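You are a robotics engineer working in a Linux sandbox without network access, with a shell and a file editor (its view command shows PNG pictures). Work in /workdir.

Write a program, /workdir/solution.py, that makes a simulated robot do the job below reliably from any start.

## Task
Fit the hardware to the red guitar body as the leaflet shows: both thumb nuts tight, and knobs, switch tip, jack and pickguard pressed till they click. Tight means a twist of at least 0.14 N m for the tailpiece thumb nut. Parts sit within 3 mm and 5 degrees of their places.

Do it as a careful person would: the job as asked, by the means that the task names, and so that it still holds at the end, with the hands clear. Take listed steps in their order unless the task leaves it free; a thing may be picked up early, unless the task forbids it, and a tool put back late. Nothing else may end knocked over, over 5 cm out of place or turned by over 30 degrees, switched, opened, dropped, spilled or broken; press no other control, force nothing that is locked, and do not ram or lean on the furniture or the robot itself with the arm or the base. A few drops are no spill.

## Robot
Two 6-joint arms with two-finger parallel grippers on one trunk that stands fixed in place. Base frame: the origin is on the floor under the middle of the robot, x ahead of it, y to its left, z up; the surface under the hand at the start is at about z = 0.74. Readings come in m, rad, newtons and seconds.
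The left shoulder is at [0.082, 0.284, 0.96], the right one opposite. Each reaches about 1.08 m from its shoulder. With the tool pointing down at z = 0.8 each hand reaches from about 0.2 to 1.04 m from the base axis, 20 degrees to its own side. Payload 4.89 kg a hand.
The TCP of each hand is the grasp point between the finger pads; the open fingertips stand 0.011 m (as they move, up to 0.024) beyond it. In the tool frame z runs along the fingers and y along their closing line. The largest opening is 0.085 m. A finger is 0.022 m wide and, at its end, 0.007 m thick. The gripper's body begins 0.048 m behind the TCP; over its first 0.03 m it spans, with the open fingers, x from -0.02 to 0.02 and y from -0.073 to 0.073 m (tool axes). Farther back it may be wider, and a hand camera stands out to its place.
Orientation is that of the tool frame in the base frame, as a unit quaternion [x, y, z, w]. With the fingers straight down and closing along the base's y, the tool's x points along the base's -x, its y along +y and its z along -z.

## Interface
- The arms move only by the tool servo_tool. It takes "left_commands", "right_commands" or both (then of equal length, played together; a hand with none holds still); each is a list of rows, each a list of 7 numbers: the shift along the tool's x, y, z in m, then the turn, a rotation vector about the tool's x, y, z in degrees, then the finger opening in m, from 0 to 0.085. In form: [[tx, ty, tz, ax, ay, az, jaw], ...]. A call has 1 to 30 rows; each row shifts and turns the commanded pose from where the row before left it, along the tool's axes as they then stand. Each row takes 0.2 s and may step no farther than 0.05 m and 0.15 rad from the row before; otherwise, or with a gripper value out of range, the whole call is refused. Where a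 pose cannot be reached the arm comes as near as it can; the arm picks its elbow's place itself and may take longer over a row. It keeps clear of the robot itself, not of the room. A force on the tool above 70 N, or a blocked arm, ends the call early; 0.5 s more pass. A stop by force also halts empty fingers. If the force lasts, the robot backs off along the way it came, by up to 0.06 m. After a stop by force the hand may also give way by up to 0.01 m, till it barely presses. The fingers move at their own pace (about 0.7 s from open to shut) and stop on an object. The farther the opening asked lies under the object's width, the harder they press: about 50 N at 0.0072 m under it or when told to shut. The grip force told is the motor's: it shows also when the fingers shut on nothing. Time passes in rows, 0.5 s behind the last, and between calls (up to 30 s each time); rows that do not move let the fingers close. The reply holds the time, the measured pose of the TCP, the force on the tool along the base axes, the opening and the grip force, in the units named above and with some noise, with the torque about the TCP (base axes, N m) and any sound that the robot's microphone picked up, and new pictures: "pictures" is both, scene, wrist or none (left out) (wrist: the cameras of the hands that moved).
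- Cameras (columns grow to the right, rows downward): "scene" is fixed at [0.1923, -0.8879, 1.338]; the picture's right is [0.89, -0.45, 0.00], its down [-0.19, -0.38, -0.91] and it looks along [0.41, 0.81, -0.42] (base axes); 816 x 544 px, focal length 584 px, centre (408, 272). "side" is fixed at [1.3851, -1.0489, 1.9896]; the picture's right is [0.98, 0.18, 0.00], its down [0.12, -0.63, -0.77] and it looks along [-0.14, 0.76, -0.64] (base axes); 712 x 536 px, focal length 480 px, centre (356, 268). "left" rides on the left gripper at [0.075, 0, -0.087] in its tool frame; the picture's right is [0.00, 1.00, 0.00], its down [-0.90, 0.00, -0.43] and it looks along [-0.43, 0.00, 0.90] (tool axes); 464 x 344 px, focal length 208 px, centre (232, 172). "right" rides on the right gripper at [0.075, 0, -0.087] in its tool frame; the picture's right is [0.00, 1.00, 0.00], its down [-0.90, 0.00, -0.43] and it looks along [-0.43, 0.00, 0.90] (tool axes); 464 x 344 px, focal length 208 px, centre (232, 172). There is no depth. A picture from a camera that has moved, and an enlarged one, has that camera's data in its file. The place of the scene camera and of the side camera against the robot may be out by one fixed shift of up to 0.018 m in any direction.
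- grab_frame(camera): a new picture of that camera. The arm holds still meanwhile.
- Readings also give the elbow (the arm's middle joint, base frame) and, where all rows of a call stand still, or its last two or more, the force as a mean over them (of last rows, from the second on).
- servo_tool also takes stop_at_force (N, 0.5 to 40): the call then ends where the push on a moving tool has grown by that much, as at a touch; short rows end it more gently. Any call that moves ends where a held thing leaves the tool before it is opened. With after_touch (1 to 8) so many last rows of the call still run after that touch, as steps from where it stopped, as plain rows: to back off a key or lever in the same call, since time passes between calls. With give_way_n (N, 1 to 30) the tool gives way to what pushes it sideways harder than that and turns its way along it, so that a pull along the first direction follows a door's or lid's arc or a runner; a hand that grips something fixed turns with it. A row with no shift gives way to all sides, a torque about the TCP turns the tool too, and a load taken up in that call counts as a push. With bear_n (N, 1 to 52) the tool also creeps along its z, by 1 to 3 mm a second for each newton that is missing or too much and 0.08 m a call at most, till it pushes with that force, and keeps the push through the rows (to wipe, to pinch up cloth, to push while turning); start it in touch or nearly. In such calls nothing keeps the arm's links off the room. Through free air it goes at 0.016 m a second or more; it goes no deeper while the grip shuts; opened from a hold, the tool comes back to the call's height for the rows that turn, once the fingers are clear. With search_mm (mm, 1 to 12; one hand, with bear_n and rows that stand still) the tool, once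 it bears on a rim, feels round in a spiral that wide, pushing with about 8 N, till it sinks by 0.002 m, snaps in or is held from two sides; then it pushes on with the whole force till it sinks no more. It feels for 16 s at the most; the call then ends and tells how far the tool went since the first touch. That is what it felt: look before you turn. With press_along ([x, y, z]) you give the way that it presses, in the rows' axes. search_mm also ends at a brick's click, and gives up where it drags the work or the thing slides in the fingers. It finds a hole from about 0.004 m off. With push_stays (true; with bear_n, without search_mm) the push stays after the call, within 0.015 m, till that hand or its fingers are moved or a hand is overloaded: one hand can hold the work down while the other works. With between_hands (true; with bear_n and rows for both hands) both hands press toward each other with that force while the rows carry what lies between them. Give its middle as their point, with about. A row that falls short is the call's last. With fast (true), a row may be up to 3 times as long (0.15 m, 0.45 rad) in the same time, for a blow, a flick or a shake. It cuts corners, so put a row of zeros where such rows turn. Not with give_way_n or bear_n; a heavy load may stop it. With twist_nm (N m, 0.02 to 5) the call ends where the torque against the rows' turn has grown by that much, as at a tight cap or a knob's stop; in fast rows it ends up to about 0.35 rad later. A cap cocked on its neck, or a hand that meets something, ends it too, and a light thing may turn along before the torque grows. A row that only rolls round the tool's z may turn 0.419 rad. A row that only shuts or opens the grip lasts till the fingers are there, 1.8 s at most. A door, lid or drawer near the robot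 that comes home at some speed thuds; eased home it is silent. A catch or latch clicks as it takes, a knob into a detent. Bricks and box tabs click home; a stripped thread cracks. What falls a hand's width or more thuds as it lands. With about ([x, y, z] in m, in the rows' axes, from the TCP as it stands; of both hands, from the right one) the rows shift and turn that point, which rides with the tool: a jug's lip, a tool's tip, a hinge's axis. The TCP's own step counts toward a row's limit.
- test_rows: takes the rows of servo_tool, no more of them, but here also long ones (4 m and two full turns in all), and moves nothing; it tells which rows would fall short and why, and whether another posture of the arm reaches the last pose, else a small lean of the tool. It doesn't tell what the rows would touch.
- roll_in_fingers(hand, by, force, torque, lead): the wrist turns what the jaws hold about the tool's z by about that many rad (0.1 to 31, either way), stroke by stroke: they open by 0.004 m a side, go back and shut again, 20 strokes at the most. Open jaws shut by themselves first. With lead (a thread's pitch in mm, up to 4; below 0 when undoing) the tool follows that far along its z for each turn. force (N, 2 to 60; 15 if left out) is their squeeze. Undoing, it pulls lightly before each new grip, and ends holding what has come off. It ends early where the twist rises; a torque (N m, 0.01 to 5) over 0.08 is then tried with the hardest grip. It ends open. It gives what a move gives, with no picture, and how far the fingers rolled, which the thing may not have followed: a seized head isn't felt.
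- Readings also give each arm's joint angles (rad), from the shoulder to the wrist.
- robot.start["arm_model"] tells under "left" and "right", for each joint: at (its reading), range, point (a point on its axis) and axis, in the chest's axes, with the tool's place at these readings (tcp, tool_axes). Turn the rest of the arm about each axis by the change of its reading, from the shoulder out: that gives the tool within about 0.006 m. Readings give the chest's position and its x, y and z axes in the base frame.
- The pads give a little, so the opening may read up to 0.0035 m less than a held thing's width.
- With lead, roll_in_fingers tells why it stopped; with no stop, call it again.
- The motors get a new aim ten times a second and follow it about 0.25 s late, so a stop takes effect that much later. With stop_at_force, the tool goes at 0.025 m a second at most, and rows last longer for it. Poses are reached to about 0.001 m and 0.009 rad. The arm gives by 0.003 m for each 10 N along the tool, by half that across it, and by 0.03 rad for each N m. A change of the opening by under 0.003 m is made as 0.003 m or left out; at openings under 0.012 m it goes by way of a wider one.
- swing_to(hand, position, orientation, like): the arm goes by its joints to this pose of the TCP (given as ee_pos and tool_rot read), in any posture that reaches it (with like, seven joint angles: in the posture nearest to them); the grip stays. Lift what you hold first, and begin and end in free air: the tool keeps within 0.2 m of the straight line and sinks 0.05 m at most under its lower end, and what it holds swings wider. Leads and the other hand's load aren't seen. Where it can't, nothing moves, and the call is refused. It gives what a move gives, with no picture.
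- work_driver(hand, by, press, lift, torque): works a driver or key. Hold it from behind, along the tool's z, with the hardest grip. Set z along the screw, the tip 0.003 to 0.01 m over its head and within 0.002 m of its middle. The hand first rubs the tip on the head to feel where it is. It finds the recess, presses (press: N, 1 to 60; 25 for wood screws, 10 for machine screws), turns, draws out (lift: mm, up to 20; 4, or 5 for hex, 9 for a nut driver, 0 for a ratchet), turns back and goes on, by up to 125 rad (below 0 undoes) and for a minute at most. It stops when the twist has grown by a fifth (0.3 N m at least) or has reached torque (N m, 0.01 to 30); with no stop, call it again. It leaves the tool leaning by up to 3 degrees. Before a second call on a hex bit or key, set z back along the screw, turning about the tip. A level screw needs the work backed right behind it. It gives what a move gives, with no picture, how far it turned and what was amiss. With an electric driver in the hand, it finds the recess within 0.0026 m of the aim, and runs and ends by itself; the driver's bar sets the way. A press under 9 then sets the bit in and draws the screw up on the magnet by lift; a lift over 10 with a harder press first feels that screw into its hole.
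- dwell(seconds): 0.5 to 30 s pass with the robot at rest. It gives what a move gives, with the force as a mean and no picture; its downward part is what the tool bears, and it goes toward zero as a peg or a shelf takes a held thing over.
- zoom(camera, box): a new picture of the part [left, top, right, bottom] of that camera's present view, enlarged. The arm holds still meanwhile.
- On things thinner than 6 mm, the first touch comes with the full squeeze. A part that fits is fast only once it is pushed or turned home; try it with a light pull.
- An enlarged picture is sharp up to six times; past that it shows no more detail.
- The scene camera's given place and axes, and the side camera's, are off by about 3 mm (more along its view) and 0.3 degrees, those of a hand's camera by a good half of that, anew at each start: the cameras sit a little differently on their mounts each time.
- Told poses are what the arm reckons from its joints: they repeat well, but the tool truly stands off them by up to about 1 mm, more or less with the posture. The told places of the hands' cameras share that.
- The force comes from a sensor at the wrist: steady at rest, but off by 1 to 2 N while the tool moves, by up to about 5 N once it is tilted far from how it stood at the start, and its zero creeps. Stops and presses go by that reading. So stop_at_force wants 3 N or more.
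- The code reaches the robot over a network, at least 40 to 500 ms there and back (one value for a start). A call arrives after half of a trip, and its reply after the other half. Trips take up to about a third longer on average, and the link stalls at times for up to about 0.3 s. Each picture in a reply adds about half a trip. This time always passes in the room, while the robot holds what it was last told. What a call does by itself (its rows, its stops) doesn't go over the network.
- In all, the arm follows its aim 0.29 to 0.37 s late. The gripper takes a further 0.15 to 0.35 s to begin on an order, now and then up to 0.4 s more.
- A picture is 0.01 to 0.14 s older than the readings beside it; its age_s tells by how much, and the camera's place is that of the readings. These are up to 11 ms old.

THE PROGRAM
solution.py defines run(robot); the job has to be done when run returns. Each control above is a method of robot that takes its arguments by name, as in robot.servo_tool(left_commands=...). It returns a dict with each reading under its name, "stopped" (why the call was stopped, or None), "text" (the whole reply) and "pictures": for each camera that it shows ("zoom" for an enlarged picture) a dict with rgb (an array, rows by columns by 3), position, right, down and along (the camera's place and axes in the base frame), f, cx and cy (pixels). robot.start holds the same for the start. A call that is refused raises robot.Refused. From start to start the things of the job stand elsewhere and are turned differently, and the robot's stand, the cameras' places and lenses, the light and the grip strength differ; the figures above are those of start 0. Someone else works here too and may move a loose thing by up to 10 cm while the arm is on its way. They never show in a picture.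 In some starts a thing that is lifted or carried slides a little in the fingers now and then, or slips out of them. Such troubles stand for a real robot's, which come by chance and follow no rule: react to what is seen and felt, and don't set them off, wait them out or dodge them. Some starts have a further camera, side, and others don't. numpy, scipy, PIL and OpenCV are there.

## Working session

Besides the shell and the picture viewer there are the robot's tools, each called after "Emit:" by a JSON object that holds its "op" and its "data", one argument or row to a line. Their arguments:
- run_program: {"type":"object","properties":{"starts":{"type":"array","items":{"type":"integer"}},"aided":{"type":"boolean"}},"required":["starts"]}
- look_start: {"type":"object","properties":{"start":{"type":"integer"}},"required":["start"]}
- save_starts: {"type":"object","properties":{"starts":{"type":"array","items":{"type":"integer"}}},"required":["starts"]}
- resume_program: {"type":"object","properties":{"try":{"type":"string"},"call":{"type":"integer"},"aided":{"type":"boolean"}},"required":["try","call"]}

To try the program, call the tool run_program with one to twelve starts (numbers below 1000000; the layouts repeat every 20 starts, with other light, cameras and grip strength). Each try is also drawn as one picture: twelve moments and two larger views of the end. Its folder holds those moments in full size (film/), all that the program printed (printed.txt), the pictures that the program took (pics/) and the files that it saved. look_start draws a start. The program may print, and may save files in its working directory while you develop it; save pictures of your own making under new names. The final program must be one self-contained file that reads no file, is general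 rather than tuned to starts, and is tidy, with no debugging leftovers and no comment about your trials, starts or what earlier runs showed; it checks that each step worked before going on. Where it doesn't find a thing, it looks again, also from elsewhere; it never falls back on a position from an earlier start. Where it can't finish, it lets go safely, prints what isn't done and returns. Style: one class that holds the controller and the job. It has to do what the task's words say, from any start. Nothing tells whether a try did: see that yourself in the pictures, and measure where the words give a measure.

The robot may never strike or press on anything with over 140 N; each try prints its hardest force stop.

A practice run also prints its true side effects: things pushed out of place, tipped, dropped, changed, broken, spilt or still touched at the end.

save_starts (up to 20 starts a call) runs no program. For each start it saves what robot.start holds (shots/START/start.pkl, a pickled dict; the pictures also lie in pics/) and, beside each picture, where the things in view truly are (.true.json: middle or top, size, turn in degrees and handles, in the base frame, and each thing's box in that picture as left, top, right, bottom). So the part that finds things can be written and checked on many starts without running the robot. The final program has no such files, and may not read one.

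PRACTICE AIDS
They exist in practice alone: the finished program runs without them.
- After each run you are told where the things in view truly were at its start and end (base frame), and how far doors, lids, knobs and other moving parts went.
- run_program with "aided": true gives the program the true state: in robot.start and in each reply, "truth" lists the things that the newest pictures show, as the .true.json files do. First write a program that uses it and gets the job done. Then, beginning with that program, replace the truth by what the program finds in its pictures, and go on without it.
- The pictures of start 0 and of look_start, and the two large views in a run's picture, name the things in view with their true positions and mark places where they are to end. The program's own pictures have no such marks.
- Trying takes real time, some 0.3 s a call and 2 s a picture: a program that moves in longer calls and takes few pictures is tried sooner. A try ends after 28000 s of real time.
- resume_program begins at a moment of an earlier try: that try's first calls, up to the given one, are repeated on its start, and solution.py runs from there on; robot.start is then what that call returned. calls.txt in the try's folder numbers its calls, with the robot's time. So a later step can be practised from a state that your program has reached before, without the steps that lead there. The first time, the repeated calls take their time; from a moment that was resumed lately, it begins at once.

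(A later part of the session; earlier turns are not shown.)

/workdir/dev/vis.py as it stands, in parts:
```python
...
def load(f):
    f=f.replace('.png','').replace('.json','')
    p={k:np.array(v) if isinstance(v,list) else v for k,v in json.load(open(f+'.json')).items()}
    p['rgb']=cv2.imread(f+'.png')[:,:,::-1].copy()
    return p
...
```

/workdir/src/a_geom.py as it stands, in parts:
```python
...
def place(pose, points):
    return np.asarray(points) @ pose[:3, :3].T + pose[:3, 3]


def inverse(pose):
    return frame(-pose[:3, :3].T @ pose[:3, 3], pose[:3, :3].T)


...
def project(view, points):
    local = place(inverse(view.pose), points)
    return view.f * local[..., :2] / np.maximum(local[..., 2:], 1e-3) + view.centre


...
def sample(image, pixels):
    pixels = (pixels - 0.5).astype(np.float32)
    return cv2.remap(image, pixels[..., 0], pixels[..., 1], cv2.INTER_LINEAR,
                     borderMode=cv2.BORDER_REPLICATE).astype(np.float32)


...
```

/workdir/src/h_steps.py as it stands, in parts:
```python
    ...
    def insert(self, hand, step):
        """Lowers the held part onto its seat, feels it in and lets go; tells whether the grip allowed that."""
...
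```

```bash
cd /workdir && cat src/d_robot.py src/e_fit.py
```

```text
class GuitarJob:
    """Controls both arms and does the job. A step that goes wrong raises RuntimeError and is tried anew."""

    def __init__(self, robot):
        self.robot = robot
        self.state = dict(robot.start)
        self.jaw = dict.fromkeys(HANDS, OPEN)
        self.held = dict.fromkeys(HANDS)
        self.mount = {hand: inverse(self.tool(hand)) @ self.camera_pose(robot.start["pictures"][hand])
                      for hand in HANDS}
        self.lens = {hand: robot.start["pictures"][hand] for hand in HANDS}
        self.correction = {hand: np.eye(4) for hand in HANDS}
        self.balance = {hand: np.ones(3) for hand in HANDS}
        self.kinds = catalogue()
        self.steps = [SimpleNamespace(kind=self.kinds[name], seat=seat, fitted=None, placed=None, hand=None, fast=False)
                      for name, seat in leaflet()]
        self.sightings, self.loose, self.mistaken, self.tried_grips = [], [], [], []
        self.body = self.bench = self.terrain = None
        self.body_skin = skin_of(edge_model(body_drawing()))
        self.slab = convex(lattice((-0.2, -0.14, -0.04), (0.2, 0.14, -0.001), 1.0))
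        self.clutter = {}
        self.calibrated = dict.fromkeys(HANDS, False)
        self.body_doubted, self.lost = False, SimpleNamespace(kind=None, point=np.zeros(3))
        self.scans, self.stale = dict.fromkeys(HANDS, 0), set(HANDS)
        self.vain_searches = self.detours = 0
        self.reachable, self.seatings = {}, {}

    # ------------------------------------------------------------ the arms

    def call(self, control, **arguments):
        try:
            reply = getattr(self.robot, control)(**arguments)
        except self.robot.Refused as refusal:
            raise RuntimeError(f"{control} was refused: {refusal}") from refusal
        self.listen(reply["text"])
        self.state.update(reply)
        for hand in HANDS:
            if self.held[hand] and "left the tool" in (reply["stopped"] or "") and hand + "_commands" in arguments:
                self.held[hand].gone = True
        return reply

    def listen(self, text):
        """A snap tells that the part nearest to the fingers has come fast, a pop that it has come loose."""
        sounds = re.findall("snap|click|pop", " ".join(re.findall("^heard.*", text, re.MULTILINE)))
        if sounds and self.body is not None:
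            tips = np.array([place(self.tool(hand), (0, 0, 0.02)) for hand in HANDS])
            steps = [step for step in self.steps if step.kind.clicks]
            gaps = [np.linalg.norm(tips - (self.body @ step.seat)[:3, 3], axis=1).min() for step in steps]
            if min(gaps) < 0.08:
                steps[int(np.argmin(gaps))].fast = sounds[-1] != "pop"

    def tool(self, hand):
        return frame(self.state[hand + "_ee_pos"], Rotation.from_quat(self.state[hand + "_tool_rot"]).as_matrix())

    def opening(self, hand):
        return float(np.clip(self.state[hand + "_opening"], 0, OPEN))

    def shoulder(self, hand):
        return self.forward(hand, self.robot.start["arm_model"][hand]["at"])[1][0]

    def forward(self, hand, joints):
        """The tool's pose at these joint angles, and a point on each joint's axis with its direction."""
        arm = self.robot.start["arm_model"][hand]
        link = frame(self.state["chest position"], np.transpose(self.state["chest axes"]))
        points, axes = [], []
        for point, axis, change in zip(np.array(arm["point"]), np.array(arm["axis"]), np.subtract(joints, arm["at"])):
            points.append(place(link, point))
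            axes.append(link[:3, :3] @ axis)
            rotation = spin(axis * change)
            link = link @ frame(point - rotation @ point, rotation)
        return link @ frame(arm["tcp"], np.transpose(arm["tool_axes"])), np.array(points), np.array(axes)

    def solve(self, hand, goal):
        """Joint angles for a tool pose, well inside their ranges and away from singular postures, or None."""
        arm = self.robot.start["arm_model"][hand]
        low, high = np.transpose(arm["range"])
        joints = np.array(arm["at"])
        pose, points, axes = self.forward(hand, joints)
        if np.linalg.norm(goal[:3, 3] - 0.24 * goal[:3, 2] - points[0]) > 1.03:
            return None
        x = pose[:3, :3].T @ aligning(goal[:3, 2], pose[:3, 2]) @ goal[:3, 0]
        joints[6] += np.arctan2(x[1], x[0]) * np.sign(axes[6] @ pose[:3, 2])
        for _ in range(20):
            pose, points, axes = self.forward(hand, joints)
            error = np.r_[goal[:3, 3] - pose[:3, 3], 0.3 * rotvec(goal[:3, :3] @ pose[:3, :3].T)]
            if np.linalg.norm(error) < 0.3 * MM:
                joints[6] = (joints[6] + np.pi) % (2 * np.pi) - np.pi
                inside = np.all((high == low) | ((joints > low + 0.15) & (joints < high - 0.15)))
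                return joints if inside and joints[3] > 0.25 and 0.45 < joints[5] < np.pi - 0.45 else None
            jacobian = np.c_[np.cross(axes, pose[:3, 3] - points), 0.3 * axes].T
            step = jacobian.T @ np.linalg.solve(jacobian @ jacobian.T + 1e-5 * np.eye(6), error)
            joints = joints + step * min(1, 0.5 / np.abs(step).max())
            joints[3] = max(joints[3], 0.1)
        return None

    def servo(self, hand, poses, rest=0, **options):
        """Runs the tool through poses, one a row, and then rests; stops early where a call is stopped."""
        path = [self.tool(hand)] + list(poses)
        steps = [inverse(a) @ b for a, b in zip(path, path[1:])] + [np.eye(4)] * rest
        rows = [[*step[:3, 3].tolist(), *np.degrees(rotvec(step[:3, :3])).tolist(), float(self.jaw[hand])]
                for step in steps]
        for first in range(0, len(rows), 30):
            reply = self.call("servo_tool", **{hand + "_commands": rows[first:first + 30]}, **options)
            if reply["stopped"]:
                break
        return reply

    @staticmethod
    def line(start, goal, pace):
        """Poses along the straight way to the goal, at most pace apart."""
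        shift, turned = goal[:3, 3] - start[:3, 3], rotvec(goal[:3, :3] @ start[:3, :3].T)
        count = int(max(np.linalg.norm(shift) / pace, np.linalg.norm(turned) / 0.13)) + 1
        return [frame(start[:3, 3] + share * shift, spin(share * turned) @ start[:3, :3])
                for share in np.arange(1, count + 1) / count]

    def through(self, corners, pace):
        return [pose for a, b in zip(corners, corners[1:]) if not np.allclose(a, b) for pose in self.line(a, b, pace)]

    def go(self, hand, poses, rest=1):
        """Moves through free air and makes sure that the tool got there."""
        reply = self.servo(hand, poses, rest)
        if reply["stopped"]:
            raise RuntimeError(f"the {hand} hand was stopped: {reply['stopped']}")
        if self.missed(hand, poses[-1]) > 6 * MM:
            self.servo(hand, self.line(self.tool(hand), poses[-1], 0.02), 2)
            if self.missed(hand, poses[-1]) > 6 * MM:
                raise RuntimeError(f"the {hand} hand fell short of its goal")

    def missed(self, hand, goal):
        error = inverse(self.tool(hand)) @ goal
        return np.linalg.norm(error[:3, 3]) + 0.05 * np.linalg.norm(rotvec(error[:3, :3]))

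    def glide(self, hand, goal, pace=0.02):
        self.go(hand, self.line(self.tool(hand), goal, pace))

    def settle(self, hand, goal):
        """Brings the tool exactly to a nearby goal."""
        for _ in range(4):
            self.go(hand, self.line(self.tool(hand), goal, 0.01), rest=3)
            if self.missed(hand, goal) < 0.25 * MM:
                break

    def feel(self, hand, goal, force, pace=1 * MM):
        """Creeps toward the goal and tells whether a touch ended the move."""
        reply = self.servo(hand, self.line(self.tool(hand), goal, pace), rest=1, stop_at_force=force)
        return bool(reply["stopped"])

    def ease_off(self, hand):
        """Takes the load off the tool, which would else spring forward as the fingers open."""
        for _ in range(6):
            tool, force = self.tool(hand), np.array(self.state[hand + "_force"])
            if np.linalg.norm(force) < 6.5:
                break
            give = 0.12 * MM * (force + tool[:3, 2] * (force @ tool[:3, 2]))
            self.servo(hand, self.line(tool, shifted(tool, give), 3 * MM), rest=2)

    def bear_down(self, hand, force, **options):
        self.servo(hand, [], rest=10, bear_n=force, press_along=(self.tool(hand)[:3, :3].T @ -UP).tolist(), **options)
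        self.ease_off(hand)

    def set_jaw(self, hand, opening):
        self.jaw[hand] = float(np.clip(opening, 0, OPEN))
        self.servo(hand, [], rest=3)

    def within_reach(self, hand, pose):
        """The pose, drawn in toward the shoulder as far as it takes for the arm to reach it."""
        outward = (pose[:3, 3] - self.shoulder(hand)) * (1, 1, 0)
        pulls = np.arange(0, np.linalg.norm(outward) - 0.72, 0.01)
        poses = (shifted(pose, -pull * unit(outward)) for pull in pulls)
        return next((one for one in poses if self.solve(hand, one) is not None), pose)

    def way_to(self, hand, goal):
        """Poses along the straight way to the goal, in which the tool turns as the joints would turn it."""
        start, joints = self.tool(hand), np.array(self.state[hand + "_joint angles"])
        target = self.solve(hand, goal)
        if target is None:
            raise RuntimeError(f"the {hand} hand cannot reach its goal")
        shift, change = goal[:3, 3] - start[:3, 3], target - joints
        count = int(max(np.linalg.norm(shift) / 0.04, np.abs(change).max() / 0.125)) + 1
        return [start] + [frame(start[:3, 3] + share * shift, self.forward(hand, joints + share * change)[0][:3, :3])
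                          for share in np.arange(1, count) / count] + [goal]

    def travel(self, hand, goal, margin=12 * MM):
        """Goes to the goal over everything on the way, no higher than need be."""
        way, level = self.way_to(hand, goal), 0.0
        for _ in range(4):
            across = [self.within_reach(hand, shifted(pose, max(level - pose[2, 3], 0) * UP)) for pose in way]
            probes = np.array(self.through(across, 0.01))
            lack = margin - self.room_on_way(hand, probes)
            if lack.max() < 0.5 * MM:
                break
            level = max(level, (probes[:, 2, 3] + lack).max())
        low = self.room_on_way(hand, goal[None])[0] < 0
        self.go(hand, self.through([way[0], across[0]], 0.025) + self.through(across, 0.045)
                + ([] if low else self.through([across[-1], goal], 0.025)), rest=2)
        if low and self.feel(hand, goal, 7, 5 * MM):
            self.bumped(hand)

    def bumped(self, hand):
        """Maps something unknown under the fingers, till the table is searched again, and gives up the move."""
        tips = place(self.tool(hand), (0, 0, 0.02))
        lump = tips + lattice((-0.025, -0.025, 0), (0.025, 0.025, 0), 2.5 * MM)
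        self.clutter["bumps"] = np.vstack([self.clutter.get("bumps", lump), lump])
        self.stale.add(self.side_of(tips))
        self.map_terrain()
        raise RuntimeError(f"something is in the way of the {hand} hand")

    def park(self, hand):
        """Takes the empty hand up and out to its own side."""
        goal = frame((0.42, 0.56 * SIDE[hand], self.bench[2, 3] + 0.25), pointing_down())
        if self.missed(hand, goal) > 0.02:
            self.travel(hand, goal, 0.04)

    def use(self, hand):
        self.park(OTHER[hand])

    # ------------------------------------------------------------ the hand cameras

    @staticmethod
    def camera_pose(picture):
        axes = np.c_[picture["right"], picture["down"], picture["along"]]
        return frame(picture["position"], Rotation.from_matrix(axes).as_matrix())

    def camera(self, hand, tool):
        """The hand's camera at a tool pose, without a picture."""
        lens = self.lens[hand]
        return SimpleNamespace(pose=tool @ self.mount[hand] @ self.correction[hand], f=lens["f"],
                               centre=np.array([lens["cx"], lens["cy"]]), size=np.array(lens["rgb"].shape[1::-1]))

    def hand_shapes(self, hand, tool):
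        return [moved(tool, convex(lattice(low, high, 1.0))) for low, high in hand_boxes(self.opening(hand))[:7]]

    def zoom(self, hand, box):
        picture = self.call("zoom", camera=hand, box=[int(round(side)) for side in box])["pictures"]["zoom"]
        told = self.camera_pose(picture)
        tool = told @ inverse(self.mount[hand])
        return SimpleNamespace(rgb=picture["rgb"], pose=told @ self.correction[hand], f=picture["f"],
                               centre=np.array([picture["cx"], picture["cy"]]), tool=tool, hand=hand,
                               blockers=self.hand_shapes(hand, tool), blurred={}, edges=None)

    def zoom_on(self, hand, points, border=6 * MM):
        """An enlarged picture that takes in these points, with a border round them."""
        camera = self.camera(hand, self.tool(hand))
        pixels = project(camera, points).clip(0, camera.size)
        low, high = pixels.min(axis=0), pixels.max(axis=0)
        extent = high - low + 2 * border * camera.f / np.linalg.norm(np.mean(points, axis=0) - camera.pose[:3, 3])
        half = camera.size / 2 * np.clip((extent / camera.size).max(), 1 / 6, 1)
        middle = ((low + high) / 2).clip(half, camera.size - half)
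        return self.zoom(hand, np.r_[middle - half, middle + half])

    def calibrate(self, hand):
        """Finds how the camera sits on its mount from where it sees the open finger pads."""
        back = inverse(self.mount[hand] @ self.correction[hand])
        pads = edge_model([placed(pad, back[:3, :3], back[:3, 3] / MM) for pad in pad_drawing()])
        camera = self.camera(hand, self.tool(hand))
        views = [self.zoom_on(hand, place(camera.pose, shape.corners), 4 * MM) for shape in pads.solids.values()]
        for view in views:
            view.pose, view.blockers = np.eye(4), []
        prior = (np.eye(4), np.eye(3), (3, 3, 3, 0.12, 0.12, 0.12))
        fits = [self.fit(pads, frame(shift * MM), views, (4, 2.5, 1.6, 1, 0.6, 0.4, 0.25), prior)
                for shift in lattice((-6, -6, -6), (6, 6, 6), 3.0)]
        scores = [self.agreement(pads, pose, views)[0] for pose in fits]
        if max(scores) > 0.62:
            self.correction[hand] = self.correction[hand] @ inverse(fits[int(np.argmax(scores))])
        return max(scores) > 0.62

    # ------------------------------------------------------------ fitting models to pictures

    @staticmethod
    def smoothed(view, step):
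        if step not in view.blurred:
            view.blurred[step] = cv2.GaussianBlur(np.ascontiguousarray(view.rgb), (0, 0), 0.75 * step)
        return view.blurred[step]

    @staticmethod
    def edges_in(view, model, pose):
        """Indices of the model's edge points that lie in the picture and show."""
        back = inverse(pose)
        blockers = [moved(back, shape) for shape in view.blockers]
        index = visible_edges(model, place(back, view.pose[:3, 3]), blockers)
        pixels = project(view, place(pose, model.points[index]))
        return index[((pixels > 3) & (pixels < np.array(view.rgb.shape[1::-1]) - 3)).all(axis=1)]

    @staticmethod
    def covered(views, pose, shapes):
        """Copies of the pictures in which these shapes, at this pose, hide what lies behind them."""
        blockers = [moved(pose, shape) for shape in shapes]
        return [SimpleNamespace(**{**vars(view), "blockers": view.blockers + blockers}) for view in views]

    def match_edges(self, view, model, pose, index, reach):
        """Looks across each model edge, as far as reach, for the picture's edge.

        Gives the points, their gaps to the edges found (m), the gaps' gradients
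        with respect to the points, and how clear each edge is (0 to 1).
        """
        points = place(pose, model.points[index])
        local = place(inverse(view.pose), points)
        pixels = project(view, points)
        along = unit(project(view, points + 1e-4 * model.tangents[index] @ pose[:3, :3].T) - pixels)
        across = along[:, ::-1] * [1, -1]
        grain = local[:, 2] / view.f
        span = max(reach / np.median(grain), 2.0)
        step = int(2 ** np.clip(np.round(np.log2(span / 7)), 0, 3))
        offsets = np.arange(-np.ceil(span / step) - 2, np.ceil(span / step) + 3) * step
        line = pixels[:, None] + offsets[:, None] * across[:, None]
        image = self.smoothed(view, step)
        profile = sum(sample(image, line + k * step * along[:, None]) for k in (-1.5, 0, 1.5)) / 3
        light = np.linalg.norm(profile[:, 1:-1], axis=2)
        slope = np.linalg.norm(profile[:, 2:] - profile[:, :-2], axis=2) / np.sqrt(0.25 + light / 300)
        left, middle, right = slope[:, :-2], slope[:, 1:-1], slope[:, 2:]
        clear = np.where((middle >= left) & (middle > right), middle ** 2 / (middle ** 2 + 14 ** 2), 0)
        bias = np.exp(-1.5 * (offsets[2:-2] / span) ** 2) * (middle + 1) ** 0.15
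        best = np.arange(len(points)), (clear * bias).argmax(axis=1)
        bend = np.minimum(left[best] - 2 * middle[best] + right[best], -1e-6)
        found = offsets[2:-2][best[1]] + step * np.clip(0.5 * (left[best] - right[best]) / bend, -0.5, 0.5)
        gradient = np.c_[across, -(across * local[:, :2]).sum(axis=1) / local[:, 2]] @ view.pose[:3, :3].T
        return SimpleNamespace(points=points, gap=found * grain, gradient=gradient, clear=clear[best],
                               length=model.length[index], grain=grain)

    @staticmethod
    def normal_equations(match, jacobian, reach):
        """Robust least squares terms; each 4 mm of edge counts as one reading."""
        noise = 0.3 * reach + 0.3 * match.grain
        weight = match.clear * match.length / (4 * MM) / noise ** 2 / (1 + (match.gap / noise) ** 2) ** 1.5
        return jacobian.T @ (jacobian * weight[:, None]), jacobian.T @ (weight * match.gap)

    def fit(self, model, pose, views, reaches=(2.5, 1.6, 1.0, 0.6, 0.4), prior=None):
        """Refines a pose by the pictures' edges.

        prior is (pose, axes, spreads): the expected pose, and its spread in three
        shifts (mm) and three turns (degrees) about those axes.
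        """
        expected, axes, spreads = prior or (pose, np.eye(3), (8, 8, 8, 20, 20, 20))
        scaled = np.kron(np.eye(2), axes.T) / (np.array(spreads) * np.repeat([MM, np.pi / 180], 3))[:, None]
        stiffness = scaled.T @ scaled
        for reach in reaches:
            shown = [self.edges_in(view, model, pose) for view in views]
            for _ in range(3):
                error = np.r_[expected[:3, 3] - pose[:3, 3], rotvec(expected[:3, :3] @ pose[:3, :3].T)]
                lhs, rhs = stiffness.copy(), stiffness @ error
                for view, index in zip(views, shown):
                    if len(index):
                        match = self.match_edges(view, model, pose, index, reach * MM)
                        jacobian = np.c_[match.gradient, np.cross(match.points - pose[:3, 3], match.gradient)]
                        a, b = self.normal_equations(match, jacobian, reach * MM)
                        lhs, rhs = lhs + a, rhs + b
                change = 1.3 * np.linalg.solve(lhs, rhs)
                pose = frame(pose[:3, 3] + change[:3], spin(change[3:]) @ pose[:3, :3])
        return pose

    def best_fit(self, model, seeds, views, reaches, spreads=(8, 8, 8, 20, 20, 20)):
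        """Refines each of the seeds and returns the best result: the share of its edges confirmed, and its pose."""
        poses = [self.fit(model, seed, views, reaches, (seed, np.eye(3), spreads)) for seed in seeds]
        return max(((self.agreement(model, pose, views)[0], pose) for pose in poses), key=lambda one: one[0])

    def agreement(self, model, pose, views):
        """The share of the model's visible edges that the pictures confirm, and their length per view."""
        confirmed = total = 0.0
        for view in views:
            index = self.edges_in(view, model, pose)
            if len(index):
                match = self.match_edges(view, model, pose, index, 0.5 * MM)
                near = np.exp(-0.5 * (match.gap / (0.2 * MM + 0.55 * match.grain)) ** 2)
                confirmed += (match.length * match.clear * near).sum()
                total += match.length.sum()
        return confirmed / max(total, 1e-9), total / len(views)
```

```bash
cd /workdir && cat dev/t_rim.py; echo ------; cat dev/rep.py; echo ------; cat dev/devbase.py; echo -----; cat dev/x2.py dev/x3.py dev/y5.py; cat dev/ed.py; cat dev/lg.sh; ls runs | tail -40; nproc
```

```text
import sys; sys.path.insert(0,'/workdir/dev')
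from rep import *
cases=[]
for run,n in [('014_start140',311),('014_start142',302),('014_start145',346),('018_start163',483),('018_start171',351),('023_start200',316),('023_start202',441),('023_start205',302),('028_start223',411),('028_start227',542),('028_start227',797),('028_start231',309)]:
    try:
        j=at(run,n); kind=j.kinds['thumb nut']
        snaps=sorted(int(f[-8:-4]) for f in glob.glob(j.dir+'/snap*.pkl')); nxt=[k for k in snaps if k>n]
        l=[l for l in open(j.dir+'/log.txt') if l.startswith('[%d '%n) and 'inspect' in l][0]
        pos=np.array([float(x) for x in re.search(r'\[([-\d. ]+)\] tilt',l).group(1).split()])*MM
        hand=j.nearest_hand(pos); views=[j.view(hand,z) for z in j.before(n,3)]
        a=at(run,nxt[0]); h=a.holder(); held=a.tool(h)@a.held[h].pose
        b=at(run,nxt[1]); noted=[s for s in b.sightings if s.kind.name=='thumb nut' and s.sure][-1].pose
        top=held[:3,2]*np.sign(noted[2,2])
        pose=j.fit(kind.model,frame(pos,aligning(UP,top*[1,1,0])),views)
        print(run,n,'share %.2f'%j.agreement(kind.model,pose,views)[0],'top',pose[:3,2].round(2),'noted %.2f'%noted[2,2])
        cases.append((run,pose,views))
    except Exception as e: print(run,n,'ERR',repr(e))
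for run,n,pos,top in [('030_start400',307,(0.567,0.403,0.75),None)]:
    j=Rep(run); bearings(j); kind=j.kinds['thumb nut']; views=[j.view('left',z) for z in j.before(n,3)]
    pose=j.fit(kind.model,j.identify(kind,[[v] for v in views],np.array(pos)).pose,views)
    if pose[:3,2]@views[1].pose[:3,0]<0: pose=pose@frame(rotation=turn('x',180))
    print(run,pose[:3,2]); cases.append((run,pose,views))
pickle.dump([(r,p,[dict(vars(v),blurred={},edges=None,blockers=[]) for v in vs]) for r,p,vs in cases],open('/tmp/rim.pkl','wb'))
------
"""offline replay of recorded runs"""
import sys,glob,os,pickle,json,re,time
sys.path.insert(0,'/workdir/dev')
exec(''.join(open(f).read() for f in sorted(glob.glob('/workdir/src/[a-y]_*.py'))))
from vis import load, sheet
np.set_printoptions(precision=1,suppress=True,linewidth=200)
def P(T): return '%s %s'%((T[:3,3]*1e3).round(1),np.degrees(rotvec(T[:3,:3])).round(1))
_K=[]
_cat=catalogue
def catalogue():
    if not _K: _K.append(_cat())
    return _K[0]
class Rob: Refused=KeyError
class Rep(GuitarJob):
    def __init__(s,run):
        s.dir=glob.glob('/workdir/runs/'+run+'*')[0]; s.start=int(s.dir.split('start')[1]); r=Rob()
        r.start=pickle.load(open(s.dir+'/start.pkl' if os.path.exists(s.dir+'/start.pkl') else f'/workdir/shots/{s.start}/start.pkl','rb'))
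        super().__init__(r)
        s.zooms=[int(l.split()[0]) for l in open(s.dir+'/calls.txt') if l.split()[-1]=='zoom']
        fs=sorted(glob.glob(s.dir+'/pics/*_zoom.png'),key=lambda f:int(os.path.basename(f).split('_')[0]))
        s.files=dict(zip(s.zooms,fs)); s.queue=[]
    def truth(s):
        out=[]
        for f in [g for k in range(s.start%20,1000,20) for g in glob.glob(f'/workdir/shots/{k}/pics/*.true.json')]:
            d=json.load(open(f)); d=d if isinstance(d,list) else d['things']
            for t in d:
                if not any(t['name']==u['name'] and t.get('centre')==u.get('centre') for u in out): out.append(t)
        return out
    def call(s,control,**a):
        assert control=='zoom'
        return {'pictures':{'zoom':load(s.files[s.queue.pop(0)])}}
    def view(s,hand,n,opening=OPEN):
        s.queue=[n]; s.state[hand+'_opening']=opening
        v=s.zoom(hand,(0,0,1,1)); p=v.tool; s.state[hand+'_ee_pos']=p[:3,3]; s.state[hand+'_tool_rot']=Rotation.from_matrix(p[:3,:3]).as_quat(); return v
    def before(s,n,k): return [z for z in s.zooms if z<=n][-k:]
    def restore(s,n):
        d=pickle.load(open(s.dir+'/snap%04d.pkl'%n,'rb')); thaw(s,d)
def overlay(job,view,model,pose,scale=1.5,col=(0,255,0),im=None):
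    if im is None: im=cv2.resize(view.rgb,None,fx=scale,fy=scale,interpolation=cv2.INTER_CUBIC)
    for u in project(view,place(pose,model.points[job.edges_in(view,model,pose)])): cv2.circle(im,(int((u[0]*scale-.5)*16),int((u[1]*scale-.5)*16)),10,col,-1,cv2.LINE_AA,4)
    return im

NAMES={'black pickup':'black','cream pickup':'cream','bridge':'saddle','tailpiece':'stop tail','thumb nut':'nut','jack':'jack','control plate':'plate','knob':'knob','switch tip':'tip','pickguard':'guard','patch plug':'plug'}
def bearings(j):
    z=j.zooms; views=[]
    for k,h in enumerate(HANDS):
        j.view(h,z[3*k]); j.queue=list(z[3*k:3*k+2]); assert j.calibrate(h); views.append(j.view(h,z[3*k+2]))
    assert j.find_body(views)
    j.find_bench(views); return views
def survey_views(j,hand,end):
    ns=j.before(end,24); return [[j.view(hand,n) for n in ns[6*k:6*k+6]] for k in range(4)]
def ortho(j,views,x0,x1,y0,y1,z,res=0.0006):
    xs=np.arange(x1,x0,-res); ys=np.arange(y1,y0,-res)
    X=np.stack([*np.meshgrid(xs,ys,indexing='ij'),np.full((len(xs),len(ys)),z)],-1); im=np.zeros((len(xs),len(ys),3),np.uint8)
    for v in views:
        px=project(v,X); m=((px>0)&(px<v.rgb.shape[1::-1])).all(2); im[m]=sample(v.rgb,px)[m]
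    return im,(lambda p:(int(round((y1-p[1])/res)),int(round((x1-p[0])/res))))
import pickle as _pickle
_src=open('/workdir/dev/devbase.py').read(); exec(_src[_src.index('KEEP='):_src.index('class Dev')])
def at(run,call):
    """the job as it stood at the last snapshot up to that call"""
    j=Rep(run); n=max(k for k in (int(f[-8:-4]) for f in glob.glob(j.dir+'/snap*.pkl')) if k<=call)
    thaw(j,open(j.dir+'/snap%04d.pkl'%n,'rb'),True); j.n=n; return j
------


# ======================= development only
import time as _time, pickle as _pickle, traceback as _tb, resource as _res
np.set_printoptions(precision=1, suppress=True, linewidth=200)
NAMES={'black pickup':'black','cream pickup':'cream','bridge':'saddle','tailpiece':'stop tail','thumb nut':'nut','jack':'jack','control plate':'plate','knob':'knob','switch tip':'tip','pickguard':'guard','patch plug':'plug'}
def P(T): return '%s %s'%((T[:3,3]*1e3).round(1),np.degrees(rotvec(T[:3,:3])).round(1))
def overlay(job,name,view,model,pose,scale=1.5):
    im=cv2.resize(view.rgb,None,fx=scale,fy=scale,interpolation=cv2.INTER_CUBIC)
    if pose is not None:
      for u in project(view,place(pose,model.points[job.edges_in(view,model,pose)])): cv2.circle(im,(int((u[0]*scale-.5)*16),int((u[1]*scale-.5)*16)),10,(0,255,0),-1,cv2.LINE_AA,4)
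    cv2.imwrite('o%04d_%s.jpg'%(job.calls,name.replace(' ','_')),im[...,::-1])
KEEP='balance jaw held mount lens correction steps sightings loose mistaken tried_grips body bench clutter calibrated body_doubted lost scans stale vain_searches calls'.split()
def freeze(s,f):
    class Pk(_pickle.Pickler):
        def persistent_id(p,o): return o.name if isinstance(o,SimpleNamespace) and hasattr(o,'drawing') else None
    Pk(f).dump({**{k:getattr(s,k) for k in KEEP},'state':{k:v for k,v in s.state.items() if k!='pictures'}})
def thaw(s,f,state=False):
    class Up(_pickle.Unpickler):
        def persistent_load(p,n): return s.kinds[n]
    d=Up(f).load(); st=d.pop('state'); d.pop('failed_grips',0); s.__dict__.update(d)
    if state: s.state.update(st)
    s.map_ground(); s.map_terrain()
class Dev(GuitarJob):
    calls=0; goal=None; best=None
    def __init__(s,robot):
        s.logf=open('log.txt','w'); super().__init__(robot); _pickle.dump(dict(robot.start),open('start.pkl','wb'))
    def log(s,*a): print('[%d %.0fs]'%(s.calls,s.state['clock']),*a,file=s.logf,flush=True)
    def F(s,h): return 'F %s w %.1f'%(np.array(s.state[h+'_force']),s.opening(h)*1e3)
    def truth(s,kind,point):
        T=[t for t in s.state.get('truth',[]) if NAMES[kind.name] in t['name'] and 'size' in t]
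        if not T: return ''
        t=min(T,key=lambda t:np.linalg.norm(t['centre']-point)); return '| truth d %s tilt %s'%((point-t['centre'])*1e3,t['tilt'])
    def call(s,control,**a):
        r=super().call(control,**a); s.calls+=1
        extra=[l for l in r['text'].split('\n') if l and not l.startswith(('left','right','clock','chest','pictures','stopped: None','head pan','stops so far'))]
        txt=' | '.join(extra).replace('; the commanded pose is now the measured one','')
        if control!='zoom' and (extra or r['stopped']) and not (len(extra)==1 and 'changed by as much as was asked' in txt): s.log('  >',control,txt[:600])
        return r
    def report(s,t):
        s.log('TROUBLE',t)
        if type(t) is not RuntimeError: s.log('BUG',_tb.format_exc())
    def zoom(s,*a): s.last_view=super().zoom(*a); return s.last_view
    def look_round(s,*a): s.last_views=super().look_round(*a); return s.last_views
    def agreement(s,*a): s.last=super().agreement(*a); return s.last
    def best_fit(s,model,seeds,views,*a): s.best=(*super().best_fit(model,seeds,views,*a),views); return s.best[:2]
    def identify(s,*a): s.seen=super().identify(*a); return s.seen
    def note_insert(s,h,what):
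        if s.goal is not None: s.log('   ',what,(s.tool(h)[:3,3]-s.goal[:3,3])*1e3,s.F(h))
    def line_up(s,h,step):
        seat=super().line_up(h,step)
        if seat is not None: s.goal=seat@inverse(s.held[h].pose); s.note_insert(h,'over')
        return seat
    def reach_down(s,*a):
        s.goal=super().reach_down(*a); return s.goal
    def feel(s,h,*a):
        r=super().feel(h,*a); s.note_insert(h,'felt'); return r
    def bear_down(s,h,f,**o):
        super().bear_down(h,f,**o); s.note_insert(h,'searched' if o else 'pressed')
    def let_go(s,h):
        s.ease_off(h); a=s.tool(h); F=s.F(h); s.set_jaw(h,max(s.held[h].width,s.opening(h))+6*MM); s.log('    let go',F,'sprang',(s.tool(h)-a)[:3,3]*1e3); s.held[h]=None; s.withdraw(h)
    def screw_down(s,h):
        r=super().screw_down(h); s.note_insert(h,'screwed'); return r
    def advance(s,step):
        s.goal=None
        with open('snap%04d.pkl'%s.calls,'wb') as f: freeze(s,f)
        return super().advance(step)
    def calibrate(s,h):
        r=super().calibrate(h); s.log('calibrate',h,r,P(s.correction[h])); return r
    def find_large(s,kind,*a):
        r=super().find_large(kind,*a); s.log(kind.name,'%.2f'%r[0],P(r[1]),[(150/b).round() for b in s.balance.values()]); return r
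    def survey(s):
        t=_time.process_time(); h=sorted(s.stale); super().survey()
        s.log('SURVEY',h,'%.0fs'%(_time.process_time()-t),'; '.join('%s %s t%.0f %.2f/%.2f'%(p.kind.name,(p.pose[:3,3]*1e3).round(),angle(p.pose[:3,2],UP),p.share,p.rating) for p in s.loose if p.kind.grips and s.side_of(p.pose[:3,3]) in h),'| plugs',sum(not p.kind.grips for p in s.loose),'| missing',[k.name for k in s.kinds.values() if k.grips and s.missing(k)])
        s.map_terrain(); cv2.imwrite('o%04d_map.png'%s.calls,(np.clip((s.terrain.near[0:900,150:1450]-0.738)/0.06,0,1)*255).astype(np.uint8))
    def inspect(s,part):
        s.seen=s.last_views=None; was=part.pose
        try: return super().inspect(part)
        finally:
            if s.last_views:
                one=s.seen; p=part.pose if part.pose is not was else None
                if p is not None: s.log('inspect',part.kind.name,(p[:3,3]*1e3),'tilt %.1f'%angle(p[:3,2],UP),'share %.2f rating %.2f'%(one.share,one.rating) if one else '',s.truth(part.kind,p[:3,3]))
                else: s.log('inspect',part.kind.name,part.pose[:3,3]*1e3,'NONE','%.2f %.2f'%(one.share,one.rating) if one else '',s.truth(part.kind,part.pose[:3,3]))
                overlay(s,'insp_'+part.kind.name,s.last_views[1],part.kind.model,p)
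    def measure_offered(s,g,plan):
        s.best=None; held=s.held[g]; was=s.tool(g)@held.pose
        try: return super().measure_offered(g,plan)
        finally:
            if s.best:
                sh,pose,views=s.best; s.log('  offered %.2f'%sh,P(inverse(was)@pose),'at',pose[:3,3]*1e3,'taker in hand',P(inverse(plan.grip)),'leans %.0f %.0f'%tuple(angle(s.tool(h)[:3,2],-UP) for h in HANDS)); overlay(s,'offer_'+held.kind.name,views[2],held.kind.model,pose)
    def plan(s,part,step,h=None):
        t=_time.process_time(); p=super().plan(part,step,h)
        if p is None: s.log('plan NONE'); return p
        T=part.pose@p.approach
        s.log('plan',p.aim,p.hand,'cost %.1f lean %.0f grip lean %.0f width %.1f spread %.1f'%(p.cost,angle(T[:3,2],-UP),angle(p.grip[:3,2],-UP),p.width*1e3,p.spread*1e3),'in hand',P(inverse(p.grip)),'t %.0f'%(_time.process_time()-t)); return p
    def plan_push(s,part):
        r=super().plan_push(part)
        if r: s.log('PUSH',r[0],'lean %.0f'%angle(r[1][:3,2],-UP),r[1][:3,3]*1e3,r[2]*1e3)
        else: s.log('PUSH NONE')
        return r
    def set_jaw(s,h,o):
        super().set_jaw(h,o); s.shut=s.opening(h) if o==0 else getattr(s,'shut',0)
    def grasp(s,h,kind,pose,plan):
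        s.shut=-1e-3
        s.log('  last look %.2f'%s.last[0]); s.goal=None
        try: super().grasp(h,kind,pose,plan)
        except RuntimeError: s.log('  missed',s.F(h),'shut at %.1f'%(s.shut*1e3)); raise
    def pick(s,part,plan):
        s.last_view=None
        try: super().pick(part,plan)
        except RuntimeError:
            if s.last_view: s.log('last look %.2f'%s.last[0],s.F(plan.hand)); overlay(s,'last_'+part.kind.name,s.last_view,part.kind.model,part.pose)
            raise
    def measure_held(s,h):
        old=s.held[h].pose; r=super().measure_held(h); held=s.held[h]; d=(held.pose[:3,3]-old[:3,3])*1e3
        s.log('  held %.2f'%held.share,'SLID' if r else '',d,np.degrees(rotvec(held.pose[:3,:3]@old[:3,:3].T)),'w %.1f'%(s.opening(h)*1e3))
        if held.width>THIN: overlay(s,'held_'+held.kind.name,s.last_view,held.kind.model,held.pose)
        return r
    def refit_body(s,views,without=None):
        b=s.body
        try: super().refit_body(views,without)
        finally: s.log('  body %.2f'%s.best[0],P(inverse(b)@s.body))
    def set_down(s,h,step):
        s.goal=None; super().set_down(h,step); p=s.sightings[-1]; s.log('set down',p.pose[:3,3]*1e3,'tilt %.0f'%angle(p.pose[:3,2],UP),'lean %.0f'%angle(s.tool(h)[:3,2],-UP))
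    def fit_on_seat(s,kind,seat,views):
        r=super().fit_on_seat(kind,seat,views); s.exam=(*r,views); return r
    def examine(s,step):
        r=super().examine(step); sh,pose,views=s.exam; a,u,l=s.offsets(step,inverse(s.body)@pose)
        s.log('EXAM',step.kind.name,'ok' if r is not None else 'NONE','share %.2f aside %.1f above %.1f lean %.1f'%(sh,a*1e3,u*1e3,l),'fast' if step.fast else '',s.truth(step.kind,pose[:3,3])); overlay(s,'exam_'+step.kind.name,views[1],step.kind.model,pose); return r
    def is_there(s,step,views):
        r=super().is_there(step,views); s.log('REVIEW',step.kind.name,'%.2f'%s.exam[0],np.array(s.offsets(step,inverse(s.body)@s.exam[1]))*[1e3,1e3,1],'' if r else 'REOPENED'); return r
def drive(j,work):
    try: work()
    except Exception as e:
        j.log(_tb.format_exc()); print('END',repr(e)[:200])
    print('fitted',sum(s.fitted is not None for s in j.steps),'cpu %.0f'%_time.process_time(),'MB',_res.getrusage(0).ru_maxrss//1000)
def resumed(robot,run,snap):
    """the job of an earlier try, at one of its snapshots"""
    class Proxy:
        def __getattr__(p,n): return getattr(robot,n)
    r=Proxy(); d='/workdir/runs/'+run; r.start=_pickle.load(open(d+'/start.pkl','rb'))
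    j=Dev(r); thaw(j,open(d+'/snap%04d.pkl'%snap,'rb'),True); j.state.update({k:v for k,v in robot.start.items() if k!='pictures'}); return j
-----
def run(robot):
    j=Dev(robot); drive(j,j.work)
# only some steps
def run(robot):
    j=Dev(robot)
    def work():
        j.take_bearings(); j.survey()
        for step in j.steps:
            part=[p for p in j.loose if p.kind is step.kind]
            if step.kind.name=='pickguard' or (step.kind.name in('bridge','control plate') and part and part[0].pose[2,2]<0.9) or (step.kind.name=='cream pickup' and part and part[0].pose[0,3]>0.98): j.persist(j.advance,step)
        for h in HANDS: j.park(h)
    drive(j,work)
RUN,STEPS='028_start232',[3]
def run(robot):
    import glob
    T={int(l.split()[0]):float(l.split()[1]) for l in open('/workdir/runs/'+RUN+'/calls.txt') if l[0].isdigit()}
    n=min((int(f[-8:-4]) for f in glob.glob('/workdir/runs/'+RUN+'/snap*.pkl')),key=lambda k:abs(T[k]-robot.start['clock']))
    j=resumed(robot,RUN,n); j.log('resumed',n)
    def work():
        for k in STEPS: j.persist(j.advance,j.steps[k])
        for h in HANDS: j.park(h)
    drive(j,work)
def sub(f,old,new):
    f='/workdir/src/'+f if not f.startswith(('/','dev/','src/')) else f
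    s=open(f).read(); assert s.count(old)==1,(f,s.count(old),old[:60]); open(f,'w').write(s.replace(old,new))
def cut(f,a,b,new):
    f='/workdir/src/'+f if not f.startswith(('/','dev/','src/')) else f
    s=open(f).read(); assert s.count(a)==1,(f,s.count(a),a); i=s.index(a); k=s.index(b,i) if b else len(s); open(f,'w').write(s[:i]+new+s[k:])
#!/bin/bash
# lg.sh run from to
grep -v "head pan" runs/$1/log.txt | awk -v a=$2 -v b=$3 '{n=substr($1,2)+0; if ($1 !~ /^\[/ || (n>=a && n<=b)) print}' | sed -e 's/stopped in row [0-9]* (\(left\|right\) hand): //' -e 's/servo_tool //' -e 's/tool went since the first touch//' | cut -c1-${4:-230}
018_start172
018_start177
019_start183
019_start184
019_start187
019_start189
019_start192
019_start197
020_start189
021_start189
022_start189
023_start200
023_start202
023_start205
023_start208
023_start210
023_start214
023_start216
023_start218
026_start218
027_start218
028_start221
028_start223
028_start224
028_start226
028_start227
028_start229
028_start231
028_start232
029_start232
030_start400
030_start403
030_start408
030_start413
030_start415
030_start417
030_start418
030_start419
032_start400
033_start400
2
```

```bash
cd /workdir && cat src/b_draw.py; cat /tmp/sh.py; cat /tmp/sh2.py; ls -la /tmp/rim.pkl
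```

```text
# ---------------------------------------------------------------- drawing tools

def circle(diameter, at=(0, 0), sides=None):
    sides = sides or (32 if diameter > 10 else 16)
    around = np.arange(sides) * 2 * np.pi / sides
    return np.c_[np.cos(around), np.sin(around)] * diameter / 2 + at


def oblong(length, width, radius=0.0, at=(0, 0)):
    corners = np.array([[1, 1], [-1, 1], [-1, -1], [1, -1]]) * [length / 2 - radius, width / 2 - radius]
    if not radius:
        return corners + at
    steps = 6 if length > 95 else 3
    arcs = [(k + np.linspace(0, 1, steps + 1)) * np.pi / 2 for k in range(4)]
    return np.vstack([c + radius * np.c_[np.cos(a), np.sin(a)] for c, a in zip(corners, arcs)]) + at


def at_height(outline, z):
    return np.c_[outline, np.full(len(outline), float(z))]


def solid(*levels, sharp=None):
    """A body through outlines given as (z, outline) from below; sharp lists the rims that show."""
    rings = [at_height(outline, z) for z, outline in levels]
    ahead = [np.roll(ring, -1, axis=0) for ring in rings]
    walls = [unit(np.cross(ahead[i] - rings[i], rings[i + 1] - rings[i])) for i in range(len(rings) - 1)]
    faces = [np.tile(-UP, (len(rings[0]), 1))] + walls + [np.tile(UP, (len(rings[0]), 1))]
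    sharp = (0, len(rings) - 1) if sharp is None else sharp
    edges = [(ring, ahead[i], faces[i], faces[i + 1], np.full(len(ring), i in sharp))
             for i, ring in enumerate(rings)]
    for i, wall in enumerate(walls):
        before = np.roll(wall, 1, axis=0)
        edges.append((rings[i], rings[i + 1], before, wall, (before * wall).sum(axis=1) < 0.6))
    return SimpleNamespace(edges=edges, corners=np.vstack(rings))


def block(outline, low, high, sharp=None):
    return solid((low, outline), (high, outline), sharp=sharp)


def rod(diameter, low, high, at=(0, 0), sides=None, sharp=None):
    return block(circle(diameter, at, sides), low, high, sharp)


def lathed(*levels, sharp=None):
    """A round body through (z, diameter) pairs."""
    return solid(*[(z, circle(diameter, sides=32)) for z, diameter in levels], sharp=sharp)


def mark(outline, z, facing=1):
    """An outline that shows on a flat face, as the mouth of a hole does."""
    ring = at_height(outline, z)
    normal = np.tile(facing * UP, (len(ring), 1))
    edges = [(ring, np.roll(ring, -1, axis=0), normal, normal, np.ones(len(ring), bool))]
    return SimpleNamespace(edges=edges, corners=None)


def pocket(outline, sides=None):
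    """The rim of a cavity in the face z = 0, or its first few sides."""
    ring = at_height(outline, 0)
    ahead = np.roll(ring, -1, axis=0)
    edge = (ring, ahead, np.tile(UP, (len(ring), 1)), unit(np.cross(UP, ahead - ring)), np.ones(len(ring), bool))
    return SimpleNamespace(edges=[tuple(column[:sides] for column in edge)], corners=None)


def placed(piece, rotation, shift=(0, 0, 0)):
    pose = frame(shift, rotation)
    edges = [(place(pose, start), place(pose, end), first @ rotation.T, second @ rotation.T, crease)
             for start, end, first, second, crease in piece.edges]
    return SimpleNamespace(edges=edges, corners=None if piece.corners is None else place(pose, piece.corners))


def edge_model(pieces, spacing=1.0):
    """Points along all edges of a drawing, each with its direction, its two faces and the length it counts for."""
    columns = []
    for owner, piece in enumerate(pieces):
        weight = 2.5 if piece.corners is None and len(piece.edges[0][0]) <= 16 else 1
        for start, end, first, second, crease in piece.edges:
            length = np.linalg.norm(end - start, axis=1)
            count = np.ceil(length / spacing - 0.2).astype(int).clip(1)
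            k = np.repeat(np.arange(len(start)), count)
            share = np.concatenate([(np.arange(n) + 0.5) / n for n in count])[:, None]
            columns.append(((start[k] + share * (end - start)[k]) * MM, unit(end - start)[k], first[k],
                            second[k], crease[k], weight * (length / count)[k] * MM, np.full(len(k), owner)))
    names = ("points", "tangents", "first", "second", "crease", "length", "owner")
    model = SimpleNamespace(**{n: np.concatenate(c) for n, c in zip(names, zip(*columns))})
    model.solids = {i: convex(p.corners * MM) for i, p in enumerate(pieces) if p.corners is not None}
    return model


def visible_edges(model, eye, blockers=()):
    """Indices of the model's points that show as edges from the eye (model axes)."""
    sight = unit(eye - model.points)
    first, second = (sight * model.first).sum(axis=1), (sight * model.second).sum(axis=1)
    shows = ((first > 0) != (second > 0)) | (model.crease & (np.minimum(first, second) > 0.15))
    shows &= np.abs((sight * model.tangents).sum(axis=1)) < 0.97
    index = np.flatnonzero(shows)
    for owner, shape in model.solids.items():
        index = index[(model.owner[index] == owner) | ~hidden(model.points[index], eye, shape, -0.15 * MM)]
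    for shape in blockers:
        index = index[~hidden(model.points[index], eye, shape, 0.5 * MM)]
    return index


def skin_of(model, spacing=1.5 * MM):
    """Points all over the surface of a model's solids."""
    points = [model.points[np.isin(model.owner, list(model.solids))][::2]]
    for shape in model.solids.values():
        low, high = shape.corners.min(axis=0), shape.corners.max(axis=0)
        grid = lattice(low + 0.2 * MM, high - 0.2 * MM, spacing)
        depth = (grid @ shape.planes[:, :3].T + shape.planes[:, 3]).max(axis=1)
        points.append(grid[(depth <= 0) & (depth > -spacing)])
    return np.vstack(points)


# ---------------------------------------------------------------- the hand

def fingertip_reach(opening):
    """How far the fingertips stand beyond the TCP."""
    return np.sqrt(0.057 ** 2 - (opening / 2 - 0.006) ** 2) - 0.0331


def hand_boxes(opening):
    """The hand as boxes (low corner, high corner) in tool axes; the first four are the fingers."""
    inner, tip = opening / 2 / MM, fingertip_reach(opening) / MM
    halves = [((-11, inner, tip - 37.5), (11, inner + 7, tip)),
              ((-8, inner + 7, tip - 37.5), (8, inner + 13.5, tip - 6)),
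              ((-20, inner, tip - 62), (20, inner + 33, tip - 37))]
    boxes = [np.sort(np.array(half) * [1, sign, 1], axis=0) for half in halves for sign in (1, -1)]
    wide = 64 + inner / 4
    boxes += [((-20, -wide, -86), (20, wide, -48)), ((-56, -45, -135), (38, 45, -86)),
              ((38, -16, -135), (100, 16, -84)), ((-46, -46, -240), (46, 46, -135))]
    return np.array(boxes, float) * MM


def hand_points(opening):
    """Points on the fingers' lower ends, close together, and on the rest of the hand, farther apart."""
    boxes = hand_boxes(opening)
    fingers = [box_skin(np.maximum(low, high - [1, 1, 0.021]), high, 3.6 * MM) for low, high in boxes[:4]]
    return np.vstack(fingers), np.vstack([box_skin(low, high, 14 * MM) for low, high in boxes[4:]])


def pad_drawing():
    """The two finger pads at the largest opening, in tool axes."""
    arc = np.linspace(0, np.pi / 2, 5)
    corner = np.c_[6.3 + 4.65 * np.cos(arc), 5.95 + 4.65 * np.sin(arc)]
    profile = np.vstack([[(10.95, -26.7)], corner, corner[::-1] * [-1, 1], [(-10.95, -26.7)]])
    pad = solid((42.7, profile), (44.3, profile), (49.4, profile), sharp=(1, 2))
    return [placed(pad, np.array([[1.0, 0, 0], [0, 0, sign], [0, 1, 0]])) for sign in (1, -1)]
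import sys,glob; sys.path.insert(0,'/workdir/dev')
from vis import *
run=sys.argv[1]; cols=int(sys.argv[2]); sc=float(sys.argv[3]); ims=[];lab=[]
d=glob.glob('/workdir/runs/'+run+'*')[0]
zooms=[int(l.split()[0]) for l in open(d+'/calls.txt') if l.split()[-1]=='zoom']
import os
files=dict(zip(zooms,sorted(glob.glob(d+'/pics/*_zoom.png'),key=lambda f:int(os.path.basename(f).split('_')[0]))))
for a in sys.argv[4:]:
    if a[0]=='z': f=files[max(z for z in zooms if z<=int(a[1:]))]
    else: f=glob.glob(d+'/o%04d*'%int(a))[0]
    im=cv2.imread(f)[...,::-1]; ims.append(cv2.resize(im,(696,516),interpolation=cv2.INTER_CUBIC)); lab.append(a)
sheet(ims,cols,'/workdir/view/a.png',sc,lab)
import sys,glob,os; sys.path.insert(0,'/workdir/dev')
from vis import *
cols=int(sys.argv[1]); ims=[];lab=[]
for a in sys.argv[2:]:
    run,z,*c=a.split(':'); d=glob.glob('/workdir/runs/'+run+'*')[0]
    zooms=[int(l.split()[0]) for l in open(d+'/calls.txt') if l.split()[-1]=='zoom']
    files=dict(zip(zooms,sorted(glob.glob(d+'/pics/*_zoom.png'),key=lambda f:int(os.path.basename(f).split('_')[0]))))
    im=cv2.imread(files[max(k for k in zooms if k<=int(z))])[...,::-1]; h,w=im.shape[:2]; r=int(c[0]) if c else 120
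    ims.append(cv2.resize(im[h//2-r:h//2+r,w//2-r:w//2+r],(600,600),interpolation=cv2.INTER_CUBIC)); lab.append(a)
sheet(ims,cols,'/workdir/view/a.png',0.78,lab)
-rw-r--r-- 1 agent agent 18695257 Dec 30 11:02 /tmp/rim.pkl
```

```bash
cd /workdir && cat > dev/t_rim2.py <<'EOF'
import sys; sys.path.insert(0,'/workdir/dev')
from rep import *
cases=pickle.load(open('/tmp/rim.pkl','rb'))
rows=[]
for run,pose,vs in cases:
    views=[SimpleNamespace(**v) for v in vs]; row=[]
    for v in views:
        eye=place(inverse(pose),v.pose[:3,3]); mid=np.arctan2(eye[1],eye[0])
        a=mid+np.radians(np.arange(-60,60.1,0.75)); z=np.arange(7,-7.01,-0.14)
        r=np.interp(np.abs(z),[0,4.75,5.5,7],[10.6,10.6,9.85,9.85])
        pts=np.stack([r[:,None]*np.cos(a),r[:,None]*np.sin(a),z[:,None]+0*a],-1)*MM
        row.append(sample(v.rgb,project(v,place(pose,pts))).astype(np.uint8)); row.append(np.zeros((len(z),4,3),np.uint8))
        print(run,'elev %.0f'%np.degrees(np.arcsin(eye[2]/np.linalg.norm(eye))),'grain %.2f'%(np.linalg.norm(eye)/v.f*1e3),end=' | ')
    print()
    rows.append(np.hstack(row)); rows.append(np.zeros((4,rows[-1].shape[1],3),np.uint8))
n=len(rows)//2; h=(n+1)//2*2
A=np.vstack(rows[:h]); B=np.vstack(rows[h:]); B=np.vstack([B,np.zeros((len(A)-len(B),*B.shape[1:]),np.uint8)])
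im=np.hstack([A,np.full((len(A),10,3),255,np.uint8),B])
cv2.imwrite('/workdir/view/a.png',cv2.resize(im,None,fx=1.6,fy=1.6,interpolation=cv2.INTER_CUBIC)[...,::-1])
EOF
OMP_NUM_THREADS=1 python3 dev/t_rim2.py
```

```text
014_start140 elev 22 grain 0.18 | 014_start140 elev 3 grain 0.16 | 014_start140 elev -23 grain 0.19 | 
014_start142 elev -13 grain 0.19 | 014_start142 elev 20 grain 0.16 | 014_start142 elev 11 grain 0.19 | 
014_start145 elev -7 grain 0.19 | 014_start145 elev 24 grain 0.16 | 014_start145 elev 7 grain 0.19 | 
018_start163 elev -0 grain 0.19 | 018_start163 elev 25 grain 0.16 | 018_start163 elev 1 grain 0.19 | 
018_start171 elev 23 grain 0.19 | 018_start171 elev 0 grain 0.16 | 018_start171 elev -23 grain 0.19 | 
023_start200 elev 23 grain 0.19 | 023_start200 elev 4 grain 0.16 | 023_start200 elev -23 grain 0.19 | 
023_start202 elev -12 grain 0.19 | 023_start202 elev 21 grain 0.16 | 023_start202 elev 13 grain 0.18 | 
023_start205 elev -7 grain 0.19 | 023_start205 elev 23 grain 0.16 | 023_start205 elev 6 grain 0.19 | 
028_start223 elev -1 grain 0.19 | 028_start223 elev 25 grain 0.16 | 028_start223 elev 0 grain 0.19 | 
028_start227 elev 8 grain 0.19 | 028_start227 elev 23 grain 0.16 | 028_start227 elev -9 grain 0.19 | 
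028_start227 elev -20 grain 0.19 | 028_start227 elev 13 grain 0.16 | 028_start227 elev 19 grain 0.19 | 
028_start231 elev 23 grain 0.19 | 028_start231 elev -0 grain 0.16 | 028_start231 elev -24 grain 0.19 | 
030_start400 elev 23 grain 0.19 | 030_start400 elev 3 grain 0.16 | 030_start400 elev -22 grain 0.19 | 
```

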